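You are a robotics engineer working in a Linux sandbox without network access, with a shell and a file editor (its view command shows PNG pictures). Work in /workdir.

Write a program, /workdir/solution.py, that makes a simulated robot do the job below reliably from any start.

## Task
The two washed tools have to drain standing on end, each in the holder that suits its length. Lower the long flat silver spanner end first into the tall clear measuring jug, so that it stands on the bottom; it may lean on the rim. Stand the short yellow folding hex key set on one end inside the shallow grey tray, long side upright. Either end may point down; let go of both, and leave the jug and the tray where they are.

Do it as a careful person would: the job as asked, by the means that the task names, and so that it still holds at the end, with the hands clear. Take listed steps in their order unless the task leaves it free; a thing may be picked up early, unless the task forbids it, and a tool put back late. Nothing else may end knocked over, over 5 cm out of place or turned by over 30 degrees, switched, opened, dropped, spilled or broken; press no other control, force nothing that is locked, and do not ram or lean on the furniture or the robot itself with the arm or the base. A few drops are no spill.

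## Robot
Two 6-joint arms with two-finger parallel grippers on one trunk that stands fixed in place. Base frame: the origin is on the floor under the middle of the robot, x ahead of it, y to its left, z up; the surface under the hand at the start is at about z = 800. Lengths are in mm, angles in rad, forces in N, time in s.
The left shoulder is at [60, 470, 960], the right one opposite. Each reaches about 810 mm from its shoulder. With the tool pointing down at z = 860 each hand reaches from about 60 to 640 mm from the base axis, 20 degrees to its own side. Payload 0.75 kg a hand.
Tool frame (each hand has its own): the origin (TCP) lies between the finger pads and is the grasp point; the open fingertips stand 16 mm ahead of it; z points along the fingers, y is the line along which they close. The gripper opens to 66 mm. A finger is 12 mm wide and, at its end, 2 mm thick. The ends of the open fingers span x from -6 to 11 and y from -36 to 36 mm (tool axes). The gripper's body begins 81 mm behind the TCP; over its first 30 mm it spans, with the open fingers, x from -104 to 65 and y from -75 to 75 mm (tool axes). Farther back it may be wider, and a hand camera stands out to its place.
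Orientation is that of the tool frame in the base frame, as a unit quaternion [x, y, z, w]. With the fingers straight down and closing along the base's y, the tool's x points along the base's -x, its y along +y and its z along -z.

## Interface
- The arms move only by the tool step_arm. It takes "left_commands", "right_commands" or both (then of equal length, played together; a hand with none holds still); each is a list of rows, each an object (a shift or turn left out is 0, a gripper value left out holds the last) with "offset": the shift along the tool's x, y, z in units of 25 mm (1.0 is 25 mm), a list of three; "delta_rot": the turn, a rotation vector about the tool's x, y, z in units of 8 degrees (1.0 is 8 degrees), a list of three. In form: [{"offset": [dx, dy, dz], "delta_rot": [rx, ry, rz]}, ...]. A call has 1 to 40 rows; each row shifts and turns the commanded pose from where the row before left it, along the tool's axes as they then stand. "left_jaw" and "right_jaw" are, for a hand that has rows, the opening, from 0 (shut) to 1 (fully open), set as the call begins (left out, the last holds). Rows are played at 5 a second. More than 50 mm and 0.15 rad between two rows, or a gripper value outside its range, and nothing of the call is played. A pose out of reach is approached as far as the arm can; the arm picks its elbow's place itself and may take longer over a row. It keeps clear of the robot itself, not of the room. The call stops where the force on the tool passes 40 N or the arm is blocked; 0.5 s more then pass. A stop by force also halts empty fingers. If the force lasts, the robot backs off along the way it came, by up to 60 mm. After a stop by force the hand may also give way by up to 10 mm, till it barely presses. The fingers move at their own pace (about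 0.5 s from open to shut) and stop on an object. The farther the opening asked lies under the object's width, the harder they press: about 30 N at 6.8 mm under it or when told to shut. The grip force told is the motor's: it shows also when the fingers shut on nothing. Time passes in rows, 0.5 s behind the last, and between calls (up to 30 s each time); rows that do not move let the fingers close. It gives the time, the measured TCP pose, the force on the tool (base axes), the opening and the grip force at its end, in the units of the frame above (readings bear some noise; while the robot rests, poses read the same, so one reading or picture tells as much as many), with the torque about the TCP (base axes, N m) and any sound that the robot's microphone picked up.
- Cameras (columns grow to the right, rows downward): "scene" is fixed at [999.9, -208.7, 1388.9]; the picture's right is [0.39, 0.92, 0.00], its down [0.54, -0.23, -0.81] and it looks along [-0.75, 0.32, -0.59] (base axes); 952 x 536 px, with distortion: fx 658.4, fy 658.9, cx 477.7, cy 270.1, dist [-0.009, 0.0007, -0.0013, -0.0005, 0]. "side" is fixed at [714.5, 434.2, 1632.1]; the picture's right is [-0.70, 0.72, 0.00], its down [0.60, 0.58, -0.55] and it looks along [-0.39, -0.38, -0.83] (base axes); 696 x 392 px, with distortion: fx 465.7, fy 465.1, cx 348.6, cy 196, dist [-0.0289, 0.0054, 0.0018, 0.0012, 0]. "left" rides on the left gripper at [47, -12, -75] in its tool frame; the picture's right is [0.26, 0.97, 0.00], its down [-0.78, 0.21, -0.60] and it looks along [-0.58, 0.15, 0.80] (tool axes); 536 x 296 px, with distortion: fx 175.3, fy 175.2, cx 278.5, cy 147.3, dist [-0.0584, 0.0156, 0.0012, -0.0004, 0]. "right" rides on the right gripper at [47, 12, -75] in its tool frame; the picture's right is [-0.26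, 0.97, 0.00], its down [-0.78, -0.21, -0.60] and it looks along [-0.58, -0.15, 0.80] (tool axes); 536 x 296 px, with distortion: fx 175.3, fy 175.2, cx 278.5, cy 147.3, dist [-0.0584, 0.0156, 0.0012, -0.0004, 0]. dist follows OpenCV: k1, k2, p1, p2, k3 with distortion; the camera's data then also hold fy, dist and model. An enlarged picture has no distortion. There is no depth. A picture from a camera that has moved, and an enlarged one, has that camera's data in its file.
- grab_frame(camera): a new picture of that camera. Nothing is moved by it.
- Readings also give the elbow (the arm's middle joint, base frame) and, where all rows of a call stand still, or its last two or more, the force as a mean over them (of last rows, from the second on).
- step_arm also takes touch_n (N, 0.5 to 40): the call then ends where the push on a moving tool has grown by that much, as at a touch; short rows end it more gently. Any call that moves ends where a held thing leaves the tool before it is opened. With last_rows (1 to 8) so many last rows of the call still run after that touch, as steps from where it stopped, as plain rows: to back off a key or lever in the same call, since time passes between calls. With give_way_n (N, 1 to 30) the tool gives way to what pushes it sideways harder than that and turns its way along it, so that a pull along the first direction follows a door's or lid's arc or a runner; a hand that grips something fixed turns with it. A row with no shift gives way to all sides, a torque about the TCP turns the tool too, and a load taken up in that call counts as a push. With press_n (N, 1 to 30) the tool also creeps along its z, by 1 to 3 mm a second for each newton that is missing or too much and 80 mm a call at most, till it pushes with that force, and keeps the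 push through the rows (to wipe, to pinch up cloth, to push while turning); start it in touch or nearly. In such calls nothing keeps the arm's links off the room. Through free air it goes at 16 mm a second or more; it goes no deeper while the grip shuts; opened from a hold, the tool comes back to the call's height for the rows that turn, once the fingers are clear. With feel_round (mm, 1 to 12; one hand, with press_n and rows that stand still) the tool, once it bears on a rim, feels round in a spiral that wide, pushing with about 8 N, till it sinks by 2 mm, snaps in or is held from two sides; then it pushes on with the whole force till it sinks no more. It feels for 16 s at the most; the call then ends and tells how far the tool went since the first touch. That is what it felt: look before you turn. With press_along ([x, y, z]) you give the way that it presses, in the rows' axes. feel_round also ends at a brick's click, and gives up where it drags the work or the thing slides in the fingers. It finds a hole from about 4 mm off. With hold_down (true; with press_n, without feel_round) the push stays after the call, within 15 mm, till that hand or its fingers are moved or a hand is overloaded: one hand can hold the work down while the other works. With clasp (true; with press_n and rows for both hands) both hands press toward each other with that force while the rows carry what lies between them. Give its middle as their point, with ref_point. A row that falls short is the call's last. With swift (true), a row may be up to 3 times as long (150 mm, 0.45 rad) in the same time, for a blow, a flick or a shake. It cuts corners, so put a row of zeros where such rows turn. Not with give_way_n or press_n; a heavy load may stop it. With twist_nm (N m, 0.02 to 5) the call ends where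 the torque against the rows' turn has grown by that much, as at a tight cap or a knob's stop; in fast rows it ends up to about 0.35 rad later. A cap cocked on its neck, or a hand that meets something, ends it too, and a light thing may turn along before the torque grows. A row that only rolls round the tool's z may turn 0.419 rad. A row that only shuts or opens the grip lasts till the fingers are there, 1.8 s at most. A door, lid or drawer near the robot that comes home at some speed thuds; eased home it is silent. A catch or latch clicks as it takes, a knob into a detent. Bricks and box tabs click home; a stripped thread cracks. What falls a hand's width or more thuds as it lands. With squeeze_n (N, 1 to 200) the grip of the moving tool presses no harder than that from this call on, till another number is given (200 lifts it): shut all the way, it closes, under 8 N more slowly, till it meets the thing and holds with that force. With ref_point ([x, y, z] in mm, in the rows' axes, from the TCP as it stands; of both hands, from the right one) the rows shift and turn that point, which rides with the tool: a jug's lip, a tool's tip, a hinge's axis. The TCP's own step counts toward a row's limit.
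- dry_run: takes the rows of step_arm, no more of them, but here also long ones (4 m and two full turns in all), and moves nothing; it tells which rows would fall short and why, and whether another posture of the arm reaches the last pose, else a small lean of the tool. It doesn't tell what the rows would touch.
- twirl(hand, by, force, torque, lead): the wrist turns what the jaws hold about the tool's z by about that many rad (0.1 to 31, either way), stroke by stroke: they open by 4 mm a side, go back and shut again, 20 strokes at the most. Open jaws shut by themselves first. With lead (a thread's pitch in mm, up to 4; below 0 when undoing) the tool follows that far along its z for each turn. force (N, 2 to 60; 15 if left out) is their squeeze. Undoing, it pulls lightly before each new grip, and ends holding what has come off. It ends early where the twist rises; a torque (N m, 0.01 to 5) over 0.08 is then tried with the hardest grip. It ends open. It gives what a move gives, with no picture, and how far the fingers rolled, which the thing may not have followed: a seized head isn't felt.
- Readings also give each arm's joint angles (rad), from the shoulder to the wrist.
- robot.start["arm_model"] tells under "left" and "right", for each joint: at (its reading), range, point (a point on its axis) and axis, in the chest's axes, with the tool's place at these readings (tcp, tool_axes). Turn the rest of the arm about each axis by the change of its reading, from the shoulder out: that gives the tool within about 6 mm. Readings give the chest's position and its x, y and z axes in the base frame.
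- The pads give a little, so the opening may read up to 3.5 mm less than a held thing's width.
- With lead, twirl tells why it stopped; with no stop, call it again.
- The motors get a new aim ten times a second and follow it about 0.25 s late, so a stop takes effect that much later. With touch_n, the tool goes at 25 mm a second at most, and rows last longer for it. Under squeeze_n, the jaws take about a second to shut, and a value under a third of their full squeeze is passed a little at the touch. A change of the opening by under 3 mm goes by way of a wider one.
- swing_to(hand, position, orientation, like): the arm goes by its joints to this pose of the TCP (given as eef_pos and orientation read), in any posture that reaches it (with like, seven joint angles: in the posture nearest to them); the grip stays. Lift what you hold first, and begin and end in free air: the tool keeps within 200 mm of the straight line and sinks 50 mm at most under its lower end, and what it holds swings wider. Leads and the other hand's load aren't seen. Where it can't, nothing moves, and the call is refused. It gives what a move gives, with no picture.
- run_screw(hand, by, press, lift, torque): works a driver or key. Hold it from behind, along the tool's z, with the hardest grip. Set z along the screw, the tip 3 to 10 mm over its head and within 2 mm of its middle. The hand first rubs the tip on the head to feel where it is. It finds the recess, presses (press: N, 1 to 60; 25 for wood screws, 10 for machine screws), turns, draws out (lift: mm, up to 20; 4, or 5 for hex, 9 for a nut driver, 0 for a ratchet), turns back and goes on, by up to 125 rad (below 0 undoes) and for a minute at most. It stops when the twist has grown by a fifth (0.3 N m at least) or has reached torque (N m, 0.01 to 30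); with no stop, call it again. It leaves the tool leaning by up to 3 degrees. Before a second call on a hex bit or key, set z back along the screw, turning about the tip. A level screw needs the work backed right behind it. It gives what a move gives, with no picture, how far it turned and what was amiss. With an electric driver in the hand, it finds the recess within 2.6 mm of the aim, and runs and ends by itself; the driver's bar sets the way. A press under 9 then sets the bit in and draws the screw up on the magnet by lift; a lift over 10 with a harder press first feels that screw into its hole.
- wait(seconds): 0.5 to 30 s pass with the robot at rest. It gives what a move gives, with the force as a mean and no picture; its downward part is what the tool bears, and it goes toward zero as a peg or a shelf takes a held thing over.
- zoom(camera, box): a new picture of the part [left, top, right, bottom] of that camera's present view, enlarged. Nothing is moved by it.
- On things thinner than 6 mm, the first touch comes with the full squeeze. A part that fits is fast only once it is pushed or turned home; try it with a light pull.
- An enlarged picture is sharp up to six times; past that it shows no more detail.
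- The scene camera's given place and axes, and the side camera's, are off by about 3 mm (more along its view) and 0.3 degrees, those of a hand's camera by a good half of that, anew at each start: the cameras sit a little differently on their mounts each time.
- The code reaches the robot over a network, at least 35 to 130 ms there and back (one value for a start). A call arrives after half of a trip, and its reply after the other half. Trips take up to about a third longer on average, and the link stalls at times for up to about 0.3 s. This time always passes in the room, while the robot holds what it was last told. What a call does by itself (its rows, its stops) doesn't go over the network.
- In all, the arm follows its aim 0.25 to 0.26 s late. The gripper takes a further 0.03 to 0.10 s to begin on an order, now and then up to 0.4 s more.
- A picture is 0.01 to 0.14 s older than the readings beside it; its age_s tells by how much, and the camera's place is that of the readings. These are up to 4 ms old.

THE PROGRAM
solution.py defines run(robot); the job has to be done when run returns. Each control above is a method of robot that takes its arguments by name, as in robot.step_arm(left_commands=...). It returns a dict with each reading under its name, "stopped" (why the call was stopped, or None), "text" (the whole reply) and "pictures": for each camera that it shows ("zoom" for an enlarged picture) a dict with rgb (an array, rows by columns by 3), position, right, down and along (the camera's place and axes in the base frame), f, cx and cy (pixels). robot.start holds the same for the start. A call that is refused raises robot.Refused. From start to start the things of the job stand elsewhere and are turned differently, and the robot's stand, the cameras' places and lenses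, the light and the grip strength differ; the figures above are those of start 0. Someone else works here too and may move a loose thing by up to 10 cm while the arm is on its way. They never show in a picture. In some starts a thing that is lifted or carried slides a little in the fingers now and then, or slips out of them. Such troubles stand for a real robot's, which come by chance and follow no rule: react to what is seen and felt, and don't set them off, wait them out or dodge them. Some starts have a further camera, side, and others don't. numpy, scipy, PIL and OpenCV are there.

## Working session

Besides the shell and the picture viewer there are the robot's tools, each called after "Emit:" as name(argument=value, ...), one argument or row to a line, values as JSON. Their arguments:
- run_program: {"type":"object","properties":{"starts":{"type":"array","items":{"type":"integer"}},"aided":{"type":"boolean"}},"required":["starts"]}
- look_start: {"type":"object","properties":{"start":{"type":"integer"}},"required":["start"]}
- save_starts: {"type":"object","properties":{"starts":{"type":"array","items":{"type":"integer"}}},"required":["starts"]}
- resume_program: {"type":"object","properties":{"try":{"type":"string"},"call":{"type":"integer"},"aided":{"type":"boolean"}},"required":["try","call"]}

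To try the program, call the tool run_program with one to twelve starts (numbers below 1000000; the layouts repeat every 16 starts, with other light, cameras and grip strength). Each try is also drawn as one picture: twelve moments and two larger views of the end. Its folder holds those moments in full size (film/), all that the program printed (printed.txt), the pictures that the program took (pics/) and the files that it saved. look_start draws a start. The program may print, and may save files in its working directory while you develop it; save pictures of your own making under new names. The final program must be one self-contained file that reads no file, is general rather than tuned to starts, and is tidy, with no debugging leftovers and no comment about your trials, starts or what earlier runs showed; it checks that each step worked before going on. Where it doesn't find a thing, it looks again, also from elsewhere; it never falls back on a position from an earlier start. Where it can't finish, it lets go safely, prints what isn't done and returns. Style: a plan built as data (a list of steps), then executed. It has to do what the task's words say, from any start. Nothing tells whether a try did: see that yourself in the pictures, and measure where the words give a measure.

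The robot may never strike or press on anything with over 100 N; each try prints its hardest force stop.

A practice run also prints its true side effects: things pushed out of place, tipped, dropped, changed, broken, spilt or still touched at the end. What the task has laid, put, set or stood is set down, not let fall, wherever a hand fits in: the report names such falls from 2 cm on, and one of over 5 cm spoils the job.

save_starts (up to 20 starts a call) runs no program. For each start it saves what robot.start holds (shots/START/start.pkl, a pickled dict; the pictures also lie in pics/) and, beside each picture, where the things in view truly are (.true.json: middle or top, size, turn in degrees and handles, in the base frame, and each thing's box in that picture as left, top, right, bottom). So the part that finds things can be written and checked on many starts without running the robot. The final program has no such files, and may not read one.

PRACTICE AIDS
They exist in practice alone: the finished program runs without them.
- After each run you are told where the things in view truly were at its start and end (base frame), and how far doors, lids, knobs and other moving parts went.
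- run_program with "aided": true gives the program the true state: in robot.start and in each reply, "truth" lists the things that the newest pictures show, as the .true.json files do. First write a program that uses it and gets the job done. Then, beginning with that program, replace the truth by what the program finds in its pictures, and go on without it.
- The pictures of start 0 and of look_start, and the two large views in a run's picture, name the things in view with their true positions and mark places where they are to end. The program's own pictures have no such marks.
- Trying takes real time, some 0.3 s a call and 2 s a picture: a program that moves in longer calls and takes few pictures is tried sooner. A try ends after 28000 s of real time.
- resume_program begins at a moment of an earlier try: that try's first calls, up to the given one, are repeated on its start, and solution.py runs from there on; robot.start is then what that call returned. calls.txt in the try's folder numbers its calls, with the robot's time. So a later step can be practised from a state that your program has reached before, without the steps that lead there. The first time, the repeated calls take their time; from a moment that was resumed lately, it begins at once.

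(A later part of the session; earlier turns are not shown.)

Emit:
run_program(
  starts=[64,65,67,68,70,73,74,75,76,71],
  aided=true,
)

```text
start 64: the program ran to its end; ended at 157 s after 90 calls; force stops 1, the hardest at 40 N; side effects: none; picture: runs/018_start64/film.png
truly, at the start (base frame, mm): spanner middle [419.0, -162.0, 805.0], turned -169.0 degrees; jug top [458.0, 32.0, 804.0], turned 162.0 degrees; hex key set middle [470.0, 345.0, 814.0], turned 66.0 degrees; clip tray top [400.0, 196.0, 804.0], turned -87.0 degrees; measuring jug middle [444.0, 36.0, 872.0], turned 162.0 degrees; hose clips tray middle [400.0, 196.0, 822.0], turned -87.0 degrees; test front clamp lever middle [595.0, 100.0, 851.0], turned to 42.0 degrees (shut 0.0, open 42.0); pressure switch pump middle [614.0, -291.0, 847.0], turned -90.0 degrees; loose switch pump outlet elbow middle [553.0, -364.0, 851.0], turned to 0.0 degrees (shut 0.0, open -90.0); test front clamp arm middle [637.0, 100.0, 845.0], turned to 80.0 degrees (shut 0.0, open 80.0); loose bypass pump outlet elbow middle [553.0, 371.0, 851.0], turned to 0.0 degrees (shut 0.0, open -90.0); long brass hose barb middle [546.0, -393.0, 851.0], turned 90.0 degrees; red pump lead middle [689.0, -203.0, 806.0]; black pump lead middle [692.0, -197.0, 806.0]
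truly, at the end (base frame, mm): spanner middle [461.0, 51.0, 900.0], turned 96.0 degrees; jug top [458.0, 30.0, 804.0], turned 162.0 degrees; hex key set middle [418.0, 192.0, 856.0], turned 155.0 degrees; clip tray top [400.0, 196.0, 804.0], turned -87.0 degrees; hose clips tray middle [400.0, 196.0, 822.0], turned -87.0 degrees
truly, parts that move: test front clamp lever turns from 0 (shut) to 42 (open) degrees: 42 at the start, 42 to 42 on the way, 42 at the end; loose switch pump outlet elbow turns from 0 (shut) to -90 (open) degrees: 0 at the start, 0 to 0 on the way, 0 at the end; test front clamp arm turns from 0 (shut) to 80 (open) degrees: 80 at the start, 80 to 80 on the way, 80 at the end; loose bypass pump outlet elbow turns from 0 (shut) to -90 (open) degrees: 0 at the start, 0 to 0 on the way, 0 at the end; test rear clamp arm turns from 0 (shut) to 80 (open) degrees: 80 at the start, 80 to 80 on the way, 80 at the end; test rear clamp lever turns from 0 (shut) to 42 (open) degrees: 42 at the start, 42 to 42 on the way, 42 at the end; loose bypass pump inlet elbow turns from 0 (shut) to -90 (open) degrees: 0 at the start, 0 to 0 on the way, 0 at the end
call 16 spanner, grip tool: stopped in row 1 (right hand): the force on the tool passed its limit at 40 N (the readings are from after the stop); the commanded pose is now the measured one
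Done: stand the spanner in the jug.
Done: stand the hex key set in the tray.

start 65: the program ran to its end; ended at 129 s after 75 calls; force stops 0; side effects: none; picture: runs/018_start65/film.png
truly, at the start (base frame, mm): spanner middle [416.0, -227.0, 805.0], turned -2.0 degrees; jug top [396.0, -20.0, 804.0], turned -177.0 degrees; hex key set middle [356.0, 390.0, 814.0], turned -62.0 degrees; clip tray top [315.0, 220.0, 804.0], turned 172.0 degrees; measuring jug middle [381.0, -21.0, 872.0], turned -177.0 degrees; hose clips tray middle [315.0, 220.0, 822.0], turned 172.0 degrees; loose bypass pump outlet elbow middle [553.0, 321.0, 851.0], turned to 0.0 degrees (shut 0.0, open -90.0); test front clamp lever middle [595.0, 50.0, 851.0], turned to 42.0 degrees (shut 0.0, open 42.0); bypass pump middle [615.0, 405.0, 847.0], turned -90.0 degrees; loose bypass pump inlet elbow middle [677.0, 321.0, 851.0], turned to 0.0 degrees (shut 0.0, open -90.0); test front clamp arm middle [637.0, 50.0, 845.0], turned to 80.0 degrees (shut 0.0, open 80.0)
truly, at the end (base frame, mm): spanner middle [410.0, -6.0, 899.0], turned -118.0 degrees; jug top [396.0, -21.0, 804.0], turned -177.0 degrees; hex key set middle [316.0, 216.0, 856.0], turned 155.0 degrees; clip tray top [315.0, 220.0, 804.0], turned 172.0 degrees; hose clips tray middle [315.0, 220.0, 822.0], turned 172.0 degrees
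truly, parts that move: loose bypass pump outlet elbow turns from 0 (shut) to -90 (open) degrees: 0 at the start, 0 to 0 on the way, 0 at the end; test front clamp lever turns from 0 (shut) to 42 (open) degrees: 42 at the start, 42 to 42 on the way, 42 at the end; loose bypass pump inlet elbow turns from 0 (shut) to -90 (open) degrees: 0 at the start, 0 to 0 on the way, 0 at the end; test front clamp arm turns from 0 (shut) to 80 (open) degrees: 80 at the start, 80 to 80 on the way, 80 at the end; loose switch pump outlet elbow turns from 0 (shut) to -90 (open) degrees: 0 at the start, 0 to 0 on the way, 0 at the end; test rear clamp arm turns from 0 (shut) to 80 (open) degrees: 80 at the start, 80 to 80 on the way, 80 at the end; test rear clamp lever turns from 0 (shut) to 42 (open) degrees: 42 at the start, 42 to 42 on the way, 42 at the end; bay five front clamp lever turns from 0 (shut) to 42 (open) degrees: -0 at the start, -0 to -0 on the way, -0 at the end
Done: stand the spanner in the jug.
Done: stand the hex key set in the tray.

start 67: the program ran to its end; ended at 156 s after 85 calls; force stops 0; side effects: none; picture: runs/018_start67/film.png
truly, at the start (base frame, mm): spanner middle [349.0, -171.0, 805.0], turned 3.0 degrees; jug top [396.0, -32.0, 804.0], turned -178.0 degrees; hex key set middle [494.0, 260.0, 814.0], turned 0.0 degrees; clip tray top [492.0, 136.0, 804.0], turned -93.0 degrees; measuring jug middle [381.0, -33.0, 872.0], turned -178.0 degrees; test front clamp lever middle [595.0, 50.0, 851.0], turned to 42.0 degrees (shut 0.0, open 42.0); hose clips tray middle [492.0, 136.0, 822.0], turned -93.0 degrees; pressure switch pump middle [614.0, -341.0, 847.0], turned -90.0 degrees; test front clamp arm middle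 [637.0, 50.0, 845.0], turned to 80.0 degrees (shut 0.0, open 80.0); loose bypass pump outlet elbow middle [553.0, 321.0, 851.0], turned to 0.0 degrees (shut 0.0, open -90.0); loose switch pump outlet elbow middle [553.0, -414.0, 851.0], turned to 0.0 degrees (shut 0.0, open -90.0); long brass hose barb middle [546.0, -443.0, 851.0], turned 90.0 degrees; red pump lead middle [689.0, -253.0, 806.0]; black pump lead middle [692.0, -247.0, 806.0]
truly, at the end (base frame, mm): spanner middle [405.0, -16.0, 899.0], turned -117.0 degrees; jug top [395.0, -34.0, 804.0], turned -178.0 degrees; hex key set middle [493.0, 130.0, 856.0], turned 149.0 degrees; clip tray top [492.0, 136.0, 804.0], turned -93.0 degrees
truly, parts that move: test front clamp lever turns from 0 (shut) to 42 (open) degrees: 42 at the start, 42 to 42 on the way, 42 at the end; test front clamp arm turns from 0 (shut) to 80 (open) degrees: 80 at the start, 80 to 80 on the way, 80 at the end; loose bypass pump outlet elbow turns from 0 (shut) to -90 (open) degrees: 0 at the start, 0 to 0 on the way, 0 at the end; loose switch pump outlet elbow turns from 0 (shut) to -90 (open) degrees: 0 at the start, 0 to 0 on the way, 0 at the end; loose switch pump inlet elbow turns from 0 (shut) to -90 (open) degrees: 0 at the start, 0 to 0 on the way, 0 at the end; test rear clamp arm turns from 0 (shut) to 80 (open) degrees: 80 at the start, 80 to 80 on the way, 80 at the end; test rear clamp lever turns from 0 (shut) to 42 (open) degrees: 42 at the start, 42 to 42 on the way, 42 at the end; loose bypass pump inlet elbow turns from 0 (shut) to -90 (open) degrees: 0 at the start, 0 to 0 on the way, 0 at the end
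call 9 spanner, reach for tool: the spanner seems to have been moved
Done: stand the spanner in the jug.
Done: stand the hex key set in the tray.

start 68: the program ran to its end; ended at 166 s after 90 calls; force stops 0; side effects: none; picture: runs/018_start68/film.png
truly, at the start (base frame, mm): spanner middle [374.0, -237.0, 805.0], turned -21.0 degrees; jug top [547.0, -64.0, 804.0], turned 152.0 degrees; hex key set middle [358.0, 322.0, 814.0], turned 51.0 degrees; clip tray top [475.0, 143.0, 804.0], turned 85.0 degrees; measuring jug middle [534.0, -57.0, 872.0], turned 152.0 degrees; hose clips tray middle [475.0, 143.0, 822.0], turned 85.0 degrees; pressure switch pump middle [614.0, -341.0, 847.0], turned -90.0 degrees; loose switch pump outlet elbow middle [553.0, -414.0, 851.0], turned to 0.0 degrees (shut 0.0, open -90.0); test front clamp lever middle [595.0, 50.0, 851.0], turned to 42.0 degrees (shut 0.0, open 42.0); long brass hose barb middle [546.0, -443.0, 851.0], turned 90.0 degrees; loose bypass pump outlet elbow middle [553.0, 321.0, 851.0], turned to 0.0 degrees (shut 0.0, open -90.0); red pump lead middle [689.0, -253.0, 806.0]; black pump lead middle [692.0, -247.0, 806.0]; test front clamp arm middle [637.0, 50.0, 845.0], turned to 80.0 degrees (shut 0.0, open 80.0); loose switch pump inlet elbow middle [677.0, -414.0, 851.0], turned to 0.0 degrees (shut 0.0, open -90.0); loose switch pump connector middle [723.0, -377.0, 807.0], turned -86.0 degrees
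truly, at the end (base frame, mm): spanner middle [563.0, -52.0, 899.0], turned -150.0 degrees; jug top [547.0, -64.0, 804.0], turned 152.0 degrees; hex key set middle [476.0, 139.0, 856.0], turned 95.0 degrees; clip tray top [475.0, 143.0, 804.0], turned 85.0 degrees
truly, parts that move: loose switch pump outlet elbow turns from 0 (shut) to -90 (open) degrees: 0 at the start, 0 to 0 on the way, 0 at the end; test front clamp lever turns from 0 (shut) to 42 (open) degrees: 42 at the start, 42 to 42 on the way, 42 at the end; loose bypass pump outlet elbow turns from 0 (shut) to -90 (open) degrees: 0 at the start, 0 to 0 on the way, 0 at the end; test front clamp arm turns from 0 (shut) to 80 (open) degrees: 80 at the start, 80 to 80 on the way, 80 at the end; loose switch pump inlet elbow turns from 0 (shut) to -90 (open) degrees: 0 at the start, 0 to 0 on the way, 0 at the end; test rear clamp arm turns from 0 (shut) to 80 (open) degrees: 80 at the start, 80 to 80 on the way, 80 at the end; test rear clamp lever turns from 0 (shut) to 42 (open) degrees: 42 at the start, 42 to 42 on the way, 42 at the end; print button slides from 0 (shut) to 2 (open) mm: -0 at the start, -0 to -0 on the way, -0 at the end
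call 12 spanner, straddle tool: the spanner seems to have been moved
Done: stand the spanner in the jug.
Done: stand the hex key set in the tray.

start 70: the program ran to its end; ended at 203 s after 110 calls; force stops 0; side effects: none; picture: runs/018_start70/film.png
truly, at the start (base frame, mm): spanner middle [494.0, -114.0, 805.0], turned 2.0 degrees; jug top [415.0, 43.0, 804.0], turned 156.0 degrees; hex key set middle [288.0, 297.0, 814.0], turned 78.0 degrees; clip tray top [553.0, 249.0, 804.0], turned -146.0 degrees; loose bypass pump outlet elbow middle [553.0, 371.0, 851.0], turned to 0.0 degrees (shut 0.0, open -90.0); hose clips tray middle [553.0, 249.0, 822.0], turned -146.0 degrees; measuring jug middle [402.0, 49.0, 872.0], turned 156.0 degrees; bypass pump middle [615.0, 455.0, 847.0], turned -90.0 degrees; long brass hose barb middle [546.0, -393.0, 851.0], turned 90.0 degrees; loose bypass pump inlet elbow middle [677.0, 371.0, 851.0], turned to 0.0 degrees (shut 0.0, open -90.0); test front clamp lever middle [595.0, 100.0, 851.0], turned to 42.0 degrees (shut 0.0, open 42.0); loose switch pump outlet elbow middle [553.0, -364.0, 851.0], turned to 0.0 degrees (shut 0.0, open -90.0); test front clamp arm middle [637.0, 100.0, 845.0], turned to 80.0 degrees (shut 0.0, open 80.0); long brass hose barb middle [684.0, -393.0, 851.0], turned 90.0 degrees; loose switch pump inlet elbow middle [677.0, -364.0, 851.0], turned to 0.0 degrees (shut 0.0, open -90.0)
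truly, at the end (base frame, mm): spanner middle [429.0, 56.0, 899.0], turned -134.0 degrees; jug top [414.0, 42.0, 804.0], turned 156.0 degrees; hex key set middle [556.0, 247.0, 856.0], turned -4.0 degrees; clip tray top [553.0, 249.0, 804.0], turned -146.0 degrees
truly, parts that move: loose bypass pump outlet elbow turns from 0 (shut) to -90 (open) degrees: 0 at the start, 0 to 0 on the way, 0 at the end; loose bypass pump inlet elbow turns from 0 (shut) to -90 (open) degrees: 0 at the start, 0 to 0 on the way, 0 at the end; test front clamp lever turns from 0 (shut) to 42 (open) degrees: 42 at the start, 42 to 42 on the way, 42 at the end; loose switch pump outlet elbow turns from 0 (shut) to -90 (open) degrees: 0 at the start, 0 to 0 on the way, 0 at the end; test front clamp arm turns from 0 (shut) to 80 (open) degrees: 80 at the start, 80 to 80 on the way, 80 at the end; loose switch pump inlet elbow turns from 0 (shut) to -90 (open) degrees: 0 at the start, 0 to 0 on the way, 0 at the end; test rear clamp arm turns from 0 (shut) to 80 (open) degrees: 80 at the start, 80 to 80 on the way, 80 at the end; test rear clamp lever turns from 0 (shut) to 42 (open) degrees: 42 at the start, 42 to 42 on the way, 42 at the end
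call 20 spanner, carry to holder: stopped in row 1 (right hand): the held thing left the tool; the commanded pose is now the measured one
call 70 hex key set, reach for tool: the hand's camera does not show the hex key set
Done: stand the spanner in the jug.
Done: stand the hex key set in the tray.

start 73: the program ran to its end; ended at 135 s after 75 calls; force stops 0; side effects: none; picture: runs/018_start73/film.png
truly, at the start (base frame, mm): spanner middle [376.0, -183.0, 805.0], turned 60.0 degrees; jug top [316.0, 9.0, 804.0], turned 2.0 degrees; hex key set middle [287.0, 370.0, 814.0], turned 73.0 degrees; clip tray top [494.0, 228.0, 804.0], turned 87.0 degrees; measuring jug middle [331.0, 9.0, 872.0], turned 2.0 degrees; test front clamp lever middle [545.0, 100.0, 851.0], turned to 42.0 degrees (shut 0.0, open 42.0); loose bypass pump outlet elbow middle [503.0, 371.0, 851.0], turned to 0.0 degrees (shut 0.0, open -90.0); test front clamp arm middle [587.0, 100.0, 845.0], turned to 80.0 degrees (shut 0.0, open 80.0); bypass pump middle [565.0, 455.0, 847.0], turned -90.0 degrees; hose clips tray middle [494.0, 228.0, 822.0], turned 87.0 degrees; pressure switch pump middle [564.0, -291.0, 847.0], turned -90.0 degrees; loose bypass pump inlet elbow middle [627.0, 371.0, 851.0], turned to 0.0 degrees (shut 0.0, open -90.0); black pump lead middle [642.0, -197.0, 806.0]; red pump lead middle [639.0, -203.0, 806.0]; loose switch pump outlet elbow middle [503.0, -364.0, 851.0], turned to 0.0 degrees (shut 0.0, open -90.0); long brass hose barb middle [496.0, -393.0, 851.0], turned 90.0 degrees
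truly, at the end (base frame, mm): spanner middle [320.0, 28.0, 899.0], turned -98.0 degrees; jug top [316.0, 8.0, 804.0], turned 2.0 degrees; hex key set middle [494.0, 223.0, 856.0], turned 118.0 degrees; clip tray top [494.0, 228.0, 804.0], turned 87.0 degrees; measuring jug middle [330.0, 8.0, 872.0], turned 2.0 degrees
truly, parts that move: test front clamp lever turns from 0 (shut) to 42 (open) degrees: 42 at the start, 42 to 42 on the way, 42 at the end; loose bypass pump outlet elbow turns from 0 (shut) to -90 (open) degrees: 0 at the start, 0 to 0 on the way, 0 at the end; test front clamp arm turns from 0 (shut) to 80 (open) degrees: 80 at the start, 80 to 80 on the way, 80 at the end; loose bypass pump inlet elbow turns from 0 (shut) to -90 (open) degrees: 0 at the start, 0 to 0 on the way, 0 at the end; loose switch pump outlet elbow turns from 0 (shut) to -90 (open) degrees: 0 at the start, 0 to 0 on the way, 0 at the end; loose switch pump inlet elbow turns from 0 (shut) to -90 (open) degrees: 0 at the start, 0 to 0 on the way, 0 at the end; test rear clamp arm turns from 0 (shut) to 80 (open) degrees: 80 at the start, 80 to 80 on the way, 80 at the end; test rear clamp lever turns from 0 (shut) to 42 (open) degrees: 42 at the start, 42 to 42 on the way, 42 at the end
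Done: stand the spanner in the jug.
Done: stand the hex key set in the tray.

start 74: the program ran to its end; ended at 159 s after 84 calls; force stops 0; side effects: none; picture: runs/018_start74/film.png
truly, at the start (base frame, mm): spanner middle [392.0, -195.0, 805.0], turned -10.0 degrees; jug top [561.0, -51.0, 804.0], turned 77.0 degrees; hex key set middle [464.0, 355.0, 814.0], turned 6.0 degrees; clip tray top [589.0, 161.0, 804.0], turned 126.0 degrees; measuring jug middle [564.0, -37.0, 872.0], turned 77.0 degrees; hose clips tray middle [589.0, 161.0, 822.0], turned 126.0 degrees; test front clamp lever middle [645.0, 50.0, 851.0], turned to 42.0 degrees (shut 0.0, open 42.0); loose bypass pump outlet elbow middle [603.0, 321.0, 851.0], turned to 0.0 degrees (shut 0.0, open -90.0); test front clamp arm middle [687.0, 50.0, 845.0], turned to 80.0 degrees (shut 0.0, open 80.0); pressure switch pump middle [664.0, -341.0, 847.0], turned -90.0 degrees
truly, at the end (base frame, mm): spanner middle [579.0, -46.0, 899.0], turned -163.0 degrees; jug top [560.0, -51.0, 804.0], turned 77.0 degrees; hex key set middle [617.0, 177.0, 856.0], turned -153.0 degrees; clip tray top [589.0, 161.0, 804.0], turned 126.0 degrees
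truly, parts that move: test front clamp lever turns from 0 (shut) to 42 (open) degrees: 42 at the start, 42 to 42 on the way, 42 at the end; loose bypass pump outlet elbow turns from 0 (shut) to -90 (open) degrees: 0 at the start, 0 to 0 on the way, 0 at the end; test front clamp arm turns from 0 (shut) to 80 (open) degrees: 80 at the start, 80 to 80 on the way, 80 at the end; loose switch pump outlet elbow turns from 0 (shut) to -90 (open) degrees: 0 at the start, 0 to 0 on the way, 0 at the end; loose switch pump inlet elbow turns from 0 (shut) to -90 (open) degrees: 0 at the start, 0 to 0 on the way, 0 at the end; test rear clamp arm turns from 0 (shut) to 80 (open) degrees: 80 at the start, 80 to 80 on the way, 80 at the end; test rear clamp lever turns from 0 (shut) to 42 (open) degrees: 42 at the start, 42 to 42 on the way, 42 at the end; vacuum gauge needle turns from -122 (shut) to 122 (open) degrees: -120 at the start, -120 to -120 on the way, -120 at the end
call 9 spanner, reach for tool: the spanner seems to have been moved
Done: stand the spanner in the jug.
Done: stand the hex key set in the tray.

start 75: the program ran to its end; ended at 407 s after 223 calls; force stops 0; side effects: none; picture: runs/018_start75/film.png
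truly, at the start (base frame, mm): spanner middle [513.0, -274.0, 805.0], turned 74.0 degrees; jug top [451.0, -27.0, 804.0], turned 4.0 degrees; hex key set middle [543.0, 246.0, 814.0], turned 44.0 degrees; clip tray top [374.0, 147.0, 804.0], turned -112.0 degrees; measuring jug middle [466.0, -26.0, 872.0], turned 4.0 degrees; hose clips tray middle [374.0, 147.0, 822.0], turned -112.0 degrees; loose bypass pump outlet elbow middle [603.0, 271.0, 851.0], turned to 0.0 degrees (shut 0.0, open -90.0); test front clamp lever middle [645.0, 0.0, 851.0], turned to 42.0 degrees (shut 0.0, open 42.0); test front clamp arm middle [687.0, 0.0, 845.0], turned to 80.0 degrees (shut 0.0, open 80.0)
truly, at the end (base frame, mm): spanner middle [453.0, -10.0, 900.0], turned 75.0 degrees; jug top [450.0, -31.0, 804.0], turned 4.0 degrees; hex key set middle [524.0, 255.0, 814.0], turned 80.0 degrees; clip tray top [374.0, 147.0, 804.0], turned -112.0 degrees; hose clips tray middle [374.0, 147.0, 822.0], turned -112.0 degrees
truly, parts that move: loose bypass pump outlet elbow turns from 0 (shut) to -90 (open) degrees: 0 at the start, 0 to 0 on the way, 0 at the end; test front clamp lever turns from 0 (shut) to 42 (open) degrees: 42 at the start, 42 to 42 on the way, 42 at the end; test front clamp arm turns from 0 (shut) to 80 (open) degrees: 80 at the start, 80 to 80 on the way, 80 at the end; loose switch pump outlet elbow turns from 0 (shut) to -90 (open) degrees: 0 at the start, 0 to 0 on the way, 0 at the end; loose switch pump inlet elbow turns from 0 (shut) to -90 (open) degrees: 0 at the start, 0 to 0 on the way, 0 at the end; test rear clamp arm turns from 0 (shut) to 80 (open) degrees: 80 at the start, 80 to 80 on the way, 80 at the end; loose bypass pump inlet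 elbow turns from 0 (shut) to -90 (open) degrees: 0 at the start, 0 to 0 on the way, 0 at the end; test rear clamp lever turns from 0 (shut) to 42 (open) degrees: 42 at the start, 42 to 42 on the way, 42 at the end
call 20 spanner, carry to holder: stopped in row 1 (right hand): the held thing left the tool; the commanded pose is now the measured one
call 85 hex key set, lower into holder: the hex key set does not stand well on the bottom of the tray
call 92 hex key set, find holder: the tray is not seen past the arm
call 115 hex key set, lift tool: the hex key set has left the fingers
call 133 hex key set, lift tool: the hex key set has left the fingers
call 162 hex key set, lower into holder: the hex key set does not stand well on the bottom of the tray
call 169 hex key set, find holder: the tray is not seen past the arm
call 206 hex key set, lower into holder: the hex key set does not stand well on the bottom of the tray
call 213 hex key set, find holder: the tray is not seen past the arm
Done: stand the spanner in the jug.
NOT done: stand the hex key set in the tray.

start 76: the program ran to its end; ended at 134 s after 76 calls; force stops 0; side effects: none; picture: runs/018_start76/film.png
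truly, at the start (base frame, mm): spanner middle [440.0, -234.0, 805.0], turned -5.0 degrees; jug top [419.0, -55.0, 804.0], turned -16.0 degrees; hex key set middle [418.0, 375.0, 814.0], turned 113.0 degrees; clip tray top [485.0, 139.0, 804.0], turned -34.0 degrees; measuring jug middle [433.0, -59.0, 872.0], turned -16.0 degrees; loose bypass pump outlet elbow middle [503.0, 271.0, 851.0], turned to 0.0 degrees (shut 0.0, open -90.0); hose clips tray middle [485.0, 139.0, 822.0], turned -34.0 degrees; bypass pump middle [565.0, 355.0, 847.0], turned -90.0 degrees; test front clamp lever middle [545.0, 0.0, 851.0], turned to 42.0 degrees (shut 0.0, open 42.0); loose bypass pump inlet elbow middle [627.0, 271.0, 851.0], turned to 0.0 degrees (shut 0.0, open -90.0); test front clamp arm middle [587.0, 0.0, 845.0], turned to 80.0 degrees (shut 0.0, open 80.0); loose bypass pump connector middle [673.0, 308.0, 807.0], turned -86.0 degrees; red pump lead middle [639.0, 432.0, 806.0]; black pump lead middle [642.0, 438.0, 806.0]; bay five pump connector middle [440.0, 599.0, 807.0], turned -13.0 degrees; red pump lead middle [327.0, 621.0, 806.0]
truly, at the end (base frame, mm): spanner middle [422.0, -36.0, 899.0], turned -99.0 degrees; jug top [418.0, -56.0, 804.0], turned -16.0 degrees; hex key set middle [491.0, 136.0, 856.0], turned -81.0 degrees; clip tray top [485.0, 139.0, 804.0], turned -34.0 degrees
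truly, parts that move: loose bypass pump outlet elbow turns from 0 (shut) to -90 (open) degrees: 0 at the start, 0 to 0 on the way, 0 at the end; test front clamp lever turns from 0 (shut) to 42 (open) degrees: 42 at the start, 42 to 42 on the way, 42 at the end; loose bypass pump inlet elbow turns from 0 (shut) to -90 (open) degrees: 0 at the start, 0 to 0 on the way, 0 at the end; test front clamp arm turns from 0 (shut) to 80 (open) degrees: 80 at the start, 80 to 80 on the way, 80 at the end; loose switch pump outlet elbow turns from 0 (shut) to -90 (open) degrees: 0 at the start, 0 to 0 on the way, 0 at the end; loose switch pump inlet elbow turns from 0 (shut) to -90 (open) degrees: 0 at the start, 0 to 0 on the way, 0 at the end; test rear clamp arm turns from 0 (shut) to 80 (open) degrees: 80 at the start, 80 to 80 on the way, 80 at the end; test rear clamp lever turns from 0 (shut) to 42 (open) degrees: 42 at the start, 42 to 42 on the way, 42 at the end
Done: stand the spanner in the jug.
Done: stand the hex key set in the tray.

start 71: the program ran to its end; ended at 148 s after 82 calls; force stops 0; side effects: none; picture: runs/018_start71/film.png
truly, at the start (base frame, mm): spanner middle [326.0, -226.0, 805.0], turned 35.0 degrees; jug top [478.0, -19.0, 804.0], turned 156.0 degrees; hex key set middle [433.0, 368.0, 814.0], turned 165.0 degrees; clip tray top [525.0, 170.0, 804.0], turned 71.0 degrees; measuring jug middle [465.0, -13.0, 872.0], turned 156.0 degrees; test front clamp lever middle [595.0, 50.0, 851.0], turned to 42.0 degrees (shut 0.0, open 42.0); hose clips tray middle [525.0, 170.0, 822.0], turned 71.0 degrees; test front clamp arm middle [637.0, 50.0, 845.0], turned to 80.0 degrees (shut 0.0, open 80.0); loose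 bypass pump outlet elbow middle [553.0, 321.0, 851.0], turned to 0.0 degrees (shut 0.0, open -90.0); pressure switch pump middle [614.0, -341.0, 847.0], turned -90.0 degrees; loose switch pump outlet elbow middle [553.0, -414.0, 851.0], turned to 0.0 degrees (shut 0.0, open -90.0); black pump lead middle [692.0, -247.0, 806.0]; red pump lead middle [689.0, -253.0, 806.0]; long brass hose barb middle [546.0, -443.0, 851.0], turned 90.0 degrees; bypass pump middle [615.0, 405.0, 847.0], turned -90.0 degrees; loose bypass pump inlet elbow middle [677.0, 321.0, 851.0], turned to 0.0 degrees (shut 0.0, open -90.0)
truly, at the end (base frame, mm): spanner middle [472.0, 3.0, 899.0], turned -92.0 degrees; jug top [476.0, -18.0, 804.0], turned 158.0 degrees; hex key set middle [524.0, 166.0, 856.0], turned -120.0 degrees; clip tray top [525.0, 170.0, 804.0], turned 71.0 degrees
truly, parts that move: test front clamp lever turns from 0 (shut) to 42 (open) degrees: 42 at the start, 42 to 42 on the way, 42 at the end; test front clamp arm turns from 0 (shut) to 80 (open) degrees: 80 at the start, 80 to 80 on the way, 80 at the end; loose bypass pump outlet elbow turns from 0 (shut) to -90 (open) degrees: 0 at the start, 0 to 0 on the way, 0 at the end; loose switch pump outlet elbow turns from 0 (shut) to -90 (open) degrees: 0 at the start, 0 to 0 on the way, 0 at the end; loose bypass pump inlet elbow turns from 0 (shut) to -90 (open) degrees: 0 at the start, 0 to 0 on the way, 0 at the end; loose switch pump inlet elbow turns from 0 (shut) to -90 (open) degrees: 0 at the start, 0 to 0 on the way, 0 at the end; test rear clamp arm turns from 0 (shut) to 80 (open) degrees: 80 at the start, 80 to 80 on the way, 80 at the end; test rear clamp lever turns from 0 (shut) to 42 (open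) degrees: 42 at the start, 42 to 42 on the way, 42 at the end
call 44 hex key set, reach for tool: the hex key set seems to have been moved
Done: stand the spanner in the jug.
Done: stand the hex key set in the tray.
```

```bash
cd /workdir; ls; wc -l src/*.py; cat build.sh; cat dev/shim.py
```

```text
__pycache__
build.sh
dev
exp
mk.sh
mont.py
pics
runs
shots
solution.py
src
src_old1
src_old2
start0
truth.py
   98 src/10_geometry.py
   97 src/20_arm.py
  190 src/30_shapes.py
  250 src/40_vision.py
  260 src/50_planning.py
   93 src/60_rig.py
  147 src/65_bench.py
  284 src/70_steps.py
 1419 total
#!/bin/bash
cd /workdir; cat src/*.py > solution.py
[ "$1" = final ] || cat dev/shim.py >> solution.py
python3 -m py_compile solution.py && wc -l solution.py


# ---- development shim
import pickle as _pickle
_NOTES, _TRACE, _STATE = [], [], dict(step='', spy=None, depth=0)
_sight, _perform, _run = sight, perform, run
_best_hold = Planner.best_hold
def _bh(self, *a):
    r = _best_hold(self, *a); _TRACE[-1].setdefault('costs', []).append(round(float(r[0]), 1)); return r
Planner.best_hold = _bh
def sight(view, outline_of, guess, *a, **k):
    fit = _sight(view, outline_of, guess, *a, **k); thing = outline_of.__self__
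    n = dict(tag=_STATE['step'], call=len(_STATE['spy'].log), camera=view.camera, picture=view.picture, blocks=view.blocks,
             thing=thing.name, fn=outline_of.__name__, guess=guess, fitted=fit.pose, support=fit.support, seen=fit.seen, args=(a, k))
    if _NOTES and _NOTES[-1]['picture'] is view.picture and _NOTES[-1]['thing'] == thing.name:
        if merit(fit) > merit(Fit(None, _NOTES[-1]['support'], _NOTES[-1]['seen'])): _NOTES[-1] = n
    else: _NOTES.append(n)
    return fit
def perform(step):
    job = step[0]
    _STATE['step'] = job.tool.name[:3] + ':' + step[1].__name__
    rec = dict(step=_STATE['step'], first=len(_STATE['spy'].log))
    _TRACE.append(rec)
    try: return _perform(step)
    except Setback as e:
        rec['setback'] = str(e); print('call', len(_STATE['spy'].log), end=' '); raise
    finally:
        h = job.hold
        rec.update(last=len(_STATE['spy'].log), things={t.name: f for t, f in job.bench.things.items()}, aim=job.aim, stand=job.stand and tuple(job.stand),
                   hold=h and (h.arm.side, h.grip, h.up), area=job.bench.area, clutter=job.bench.clutter if 'survey' in rec['step'] or 'choose' in rec['step'] else None)
class _Spy:
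    def __init__(s, robot):
        s._r = robot; s.start = robot.start; s.Refused = robot.Refused; s.log = []
        if _NO_SIDE: s.start = dict(s.start, pictures={k: v for k, v in s.start['pictures'].items() if k != 'side'})
    def __getattr__(s, name):
        def call(**k):
            r = getattr(s._r, name)(**k); s.log.append((name, k, r)); return r
        return call
_NO_SIDE = True
def run(robot):
    spy = _STATE['spy'] = _Spy(robot)
    try: _run(spy)
    finally: _pickle.dump(dict(start=robot.start, log=spy.log, notes=_NOTES, trace=_TRACE), open('log.pkl', 'wb'))
```

```bash
cd /workdir; cat src/70_steps.py
```

```text
# --------------------------------------------------------------------------------------- steps

CONFIRMED = 0.6
FAR_OFF = 32.0      # more than the arm's own error
JOINT_PLAY = 28.0   # this much of a rise is lost in the soft joints after a move downward


class Job:
    """The steps that take one tool into its holder, and what they have found out so far."""

    def __init__(self, rig, bench, tool, holder):
        self.rig, self.bench, self.tool, self.holder = rig, bench, tool, holder
        self.planner = self.hold = self.stand = None
        self.aim = None         # the pose of the thing that the hand approaches, as the hand's camera tells it
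        self.transfer = None    # the motion from where the tool is taken to where it may be laid down
        self.berth = None       # where it may be laid down
        self.tried = []         # the hand's pose at each try to take it
        self.doubted = {}       # where each thing was believed to be when it last seemed to have been moved
        self.setbacks, self.done = 0, False

    @property
    def arm(self):
        return self.hold.arm

    @property
    def hand(self):
        return self.rig.hand(self.arm)

    @property
    def held(self):
        return self.hand @ inv(self.hold.grip)

    def holding(self):
        return self.hold is not None and bool(self.rig.loads[self.arm]) and self.rig.gap(self.arm) > 1.5

    def grips_evenly(self):
        return abs(self.rig.gap(self.arm) - held_width(self.tool, self.hold.grip)) < 5

    def note_grip(self, frame):
        self.hold = self.hold._replace(grip=inv(frame) @ self.hand)
        self.rig.loads[self.arm] = hull_of(self.tool, inv(self.hold.grip))

    def doubt(self, thing):
        """Have a thing looked for anew, unless that was done before and it had stayed in place."""
        place, earlier = self.bench.things[thing], self.doubted.get(thing)
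        if earlier is None or apart(place, earlier)[0] > 12:
            self.doubted[thing] = place
            raise Setback(f"the {thing.name} seems to have been moved")

    def take_aim(self, view, thing, spread):
        """Correct the aim by what the hand's camera shows; returns whether it shows the thing well."""
        fit = sight(view, thing.outline, self.aim, spread, self.hand[:3, 3])
        confirmed = fit.support > CONFIRMED and fit.seen > 0.2
        missing = fit.support < GONE and fit.seen > thing.plain_share
        if missing or confirmed and apart(fit.pose, self.aim)[0] > FAR_OFF:
            self.doubt(thing)
        if confirmed:
            self.aim = fit.pose
        return confirmed

    def aim_at_tool(self, spread):
        if not self.take_aim(self.rig.view(self.arm.side), self.tool, spread):
            raise Setback(f"the hand's camera does not show the {self.tool.name}")

    def watch_load(self):
        """Measure how the tool sits in the fingers; returns the picture with the tool masked."""
        if not self.holding():
            raise Setback(f"the {self.tool.name} has left the fingers")
        view = self.rig.view(self.arm.side)
        play = freedom((5, 2, 4), np.array([1.5, 5, 1.5]) * DEG, self.hand[:3, :3])
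        fit = sight(view, self.tool.outline_aloft, self.held, play, placed(self.hand, FINGERTIP))
        if fit.support > CONFIRMED:
            self.note_grip(fit.pose)
        elif not self.grips_evenly():
            raise Impasse(f"the {self.tool.name} sits askew in the fingers")
        return view.without(self.rig.load_blocks(self.arm))

    def update_planner(self):
        terrain = self.bench.terrain(without=self.tool)
        self.planner = Planner(self.tool, self.holder, self.bench.things[self.holder], terrain, self.tried)

    def survey(self):
        needed = self.tool, self.holder
        for thing in needed:
            self.bench.things.pop(thing, None)

        def satisfies(views):
            self.bench.take_in(views, THINGS)
            return all(thing in self.bench.things for thing in needed)

        if not self.bench.look_around(SEARCH_SPOTS, satisfies):
            raise Setback(" and ".join(f"the {thing.name} was not found" for thing in needed if thing not in self.bench.things))

    def find_holder(self):
        """Lift the tool out of the holder's reach, and find the holder anew with the fixed cameras."""
        if self.stand is not None:
            self.rig.move(self.arm, self.aim @ self.stand.entry @ self.hold.grip, within=12, stride=12)
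            self.stand = None
        del self.bench.things[self.holder]
        self.bench.take_in([self.rig.view(camera) for camera in self.rig.fixed], [self.holder])
        if self.holder not in self.bench.things:
            raise Impasse(f"the {self.holder.name} is not seen past the arm")
        self.update_planner()

    def choose_hold(self):
        """Plan the way; where unseen parts of the bench make it tight, look at them first."""
        cost, frame = np.inf, self.bench.things[self.tool]

        def satisfies(views):
            nonlocal cost
            self.bench.map_clutter(views)
            self.update_planner()
            cost, self.hold = self.planner.best_hold(self.rig.arms, frame)
            return cost < EASY_COST

        if not satisfies([]):
            self.bench.look_around([frame[:3, 3], self.planner.place[:3, 3]], satisfies)
        if cost > COST_LIMIT or cost > EASY_COST and cost > RELAY_COST + self.planner.best_relay(self.rig.arms, frame)[0]:
            raise Setback(f"there is too little room to take the {self.tool.name} straight to the {self.holder.name}")
        self.transfer = np.eye(4)

    def choose_relay(self):
        frame = self.bench.things[self.tool]
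        cost, self.hold, berth = self.planner.best_relay(self.rig.arms, frame)
        if cost > COST_LIMIT:
            raise Setback(f"no arm has room to lay the {self.tool.name} in a better place")
        self.transfer = berth @ inv(frame)

    def reach_for_tool(self):
        self.aim = self.bench.things[self.tool]
        self.tried.append(self.aim @ self.hold.grip)
        self.bench.travel(self.arm, viewpoint(self.aim @ self.hold.grip))
        self.aim_at_tool(ARM_ERROR)

    def straddle_tool(self):
        self.rig.move(self.arm, shifted(self.aim @ self.hold.grip, (self.tool.waist[2] + 17) * Z))
        self.rig.set_gap(self.arm, self.tool.opening)
        self.aim_at_tool(0.3 * ARM_ERROR)
        self.rig.move(self.arm, shifted(self.aim @ self.hold.grip, 2 * Z), within=7, stride=7)
        if self.tool.tip_height == 0:
            self.rig.touch_down(self.arm, -Z)
        self.aim_at_tool(0.3 * ARM_ERROR)
        miss = placed(self.hand, FINGERTIP) - placed(self.aim @ self.hold.grip, FINGERTIP)
        if np.any(abs(miss @ self.aim[:3, :3]) > (15, 14, 14)):
            raise Setback(f"the fingers do not straddle the {self.tool.name}")

    def grip_tool(self):
        self.rig.set_gap(self.arm, 0)
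        if not self.grips_evenly():
            raise Setback(f"the fingers missed the {self.tool.name}")
        self.berth, self.stand = self.transfer @ self.aim, None
        self.note_grip(self.aim)
        del self.bench.things[self.tool]

    def lift_tool(self):
        self.rig.move(self.arm, shifted(self.hand, 60 * Z), stride=10)
        self.watch_load()

    def carry_to_holder(self):
        cost, stand, poses = self.planner.best_stand(self.hold, self.hand)
        if cost > COST_LIMIT:
            raise Impasse(f"there is no room to stand the {self.tool.name} in the {self.holder.name} with this grip")
        self.rig.follow(self.arm, poses)
        self.stand, self.aim = stand, self.bench.things[self.holder]
        view = self.watch_load()
        if self.planner.stand_cost(self.hold, stand) > COST_LIMIT:
            raise Setback(f"the {self.tool.name} has shifted too far in the fingers")
        self.take_aim(view, self.holder, 0.6 * ARM_ERROR)

    def approach(self, frame):
        """Move the tool to a pose in the holder's frame, and look at both again."""
        self.rig.move(self.arm, self.aim @ frame @ self.hold.grip, within=8, stride=12)
        self.take_aim(self.watch_load(), self.holder, 0.4 * ARM_ERROR)

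    def hover_over_holder(self):
        self.approach(self.stand.entry)
        if self.bench.has_gone(self.holder):
            self.doubt(self.holder)

    def lower_into_holder(self):
        for height in (48, 26):
            self.approach(shifted(self.stand.target, height * Z))
        self.rig.touch_down(self.arm, -self.aim[:3, 2])
        self.take_aim(self.watch_load(), self.holder, 0.2 * ARM_ERROR)
        frame = inv(self.aim) @ self.held
        foot = placed(frame, -self.tool.half[0] * self.hold.up)
        lean = np.arccos(np.clip(frame[:3, :3] @ self.hold.up @ self.stand.target[:3, :3] @ self.hold.up, -1, 1))
        if not self.holder.contains(foot) or abs(foot[2] - self.holder.floor) > 24 or lean > self.holder.leeway:
            raise Setback(f"the {self.tool.name} does not stand well on the bottom of the {self.holder.name}")

    def let_go(self):
        self.bench.things[self.tool] = self.bench.things[self.holder] @ inv(self.aim) @ self.held
        self.back_off()

    def check_standing(self):
        def satisfies(views):
            for view in views:
                frame = self.bench.search_holder(view, self.tool, self.holder)
                if frame is not None:
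                    self.bench.things[self.tool] = frame
                    return True
            return False

        place = self.bench.things[self.holder][:3, 3]
        self.done = self.bench.look_around([place, place + 80 * X], satisfies)
        if not self.done:
            raise Setback(f"the {self.tool.name} is not seen standing in the {self.holder.name}")

    def lay_down(self):
        if self.holding():
            hand = self.berth @ self.hold.grip
            self.bench.travel(self.arm, shifted(hand, 60 * Z), aloft=self.holder not in self.bench.things)
            self.rig.move(self.arm, shifted(hand, 26 * Z), stride=10)
            self.rig.touch_down(self.arm, -Z)

    def back_off(self):
        """Open the fingers and draw them away from whatever stands between them."""
        if self.hold is not None:
            self.rig.loads[self.arm] = []
            self.rig.set_gap(self.arm, self.tool.parting)
            if self.hand[2, 3] < BENCH_Z + 230:
                raised = shifted(self.hand, JOINT_PLAY * Z)
                poses = straight(self.hand, raised, 10)[:-1] + straight(raised, withdrawn(raised), 12)
                self.rig.follow(self.arm, list(itertools.takewhile(self.arm.reaches, poses)))
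            self.rig.set_gap(self.arm, FULL_GAP)

    def clear_away(self):
        for arm in self.rig.arms:
            self.bench.park(arm)


# ---------------------------------------------------------------------------------------- plan

Step = namedtuple("Step", "job action")

PREPARE = [Job.survey, Job.choose_hold]
TAKE = [Job.reach_for_tool, Job.straddle_tool, Job.grip_tool, Job.lift_tool]
DELIVER = [Job.carry_to_holder, Job.hover_over_holder, Job.lower_into_holder, Job.let_go, Job.check_standing]
RELEASE = [Job.lay_down, Job.back_off]
RELAY = [Job.choose_relay] + TAKE + RELEASE
WHOLE_JOB = PREPARE + TAKE + DELIVER
PATIENCE = 7


def remedy(step, setback):
    """The actions with which a job goes on after a setback."""
    job = step.job
    if job.setbacks > PATIENCE:
        return RELEASE + [Job.clear_away] if job.setbacks < PATIENCE + 4 else []
    if step.action is Job.choose_hold:
        return RELAY + WHOLE_JOB
    if job.holding() and not isinstance(setback, Impasse) and step.action not in RELEASE:
        return [Job.find_holder] + DELIVER
    may_stand = step.action in (Job.survey, Job.hover_over_holder, Job.lower_into_holder, Job.let_go)
    if may_stand and not job.holding() and job.berth is not None and job.holder in job.bench.things:
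        return [Job.back_off, Job.check_standing]
    return RELEASE + WHOLE_JOB


def perform(step):
    step.action(step.job)


def execute(plan, rig):
    """Run the steps; after a setback, a remedy takes the place of what is left of that job."""
    while plan:
        step, *plan = plan
        try:
            perform(step)
        except Setback as setback:
            print(f"{step.job.tool.name}, {step.action.__name__.replace('_', ' ')}: {setback}")
            rig.pause()
            step.job.setbacks += 1
            plan = ([Step(step.job, action) for action in remedy(step, setback)]
                    + [later for later in plan if later.job is not step.job])


def run(robot):
    rig = Rig(robot)
    bench = Bench(rig)
    jobs = [Job(rig, bench, SPANNER, JUG), Job(rig, bench, HEX_KEY_SET, TRAY)]
    execute([Step(job, action) for job in jobs for action in WHOLE_JOB], rig)
    for job in jobs:
        print(f"{'Done' if job.done else 'NOT done'}: stand the {job.tool.name} in the {job.holder.name}.")
```

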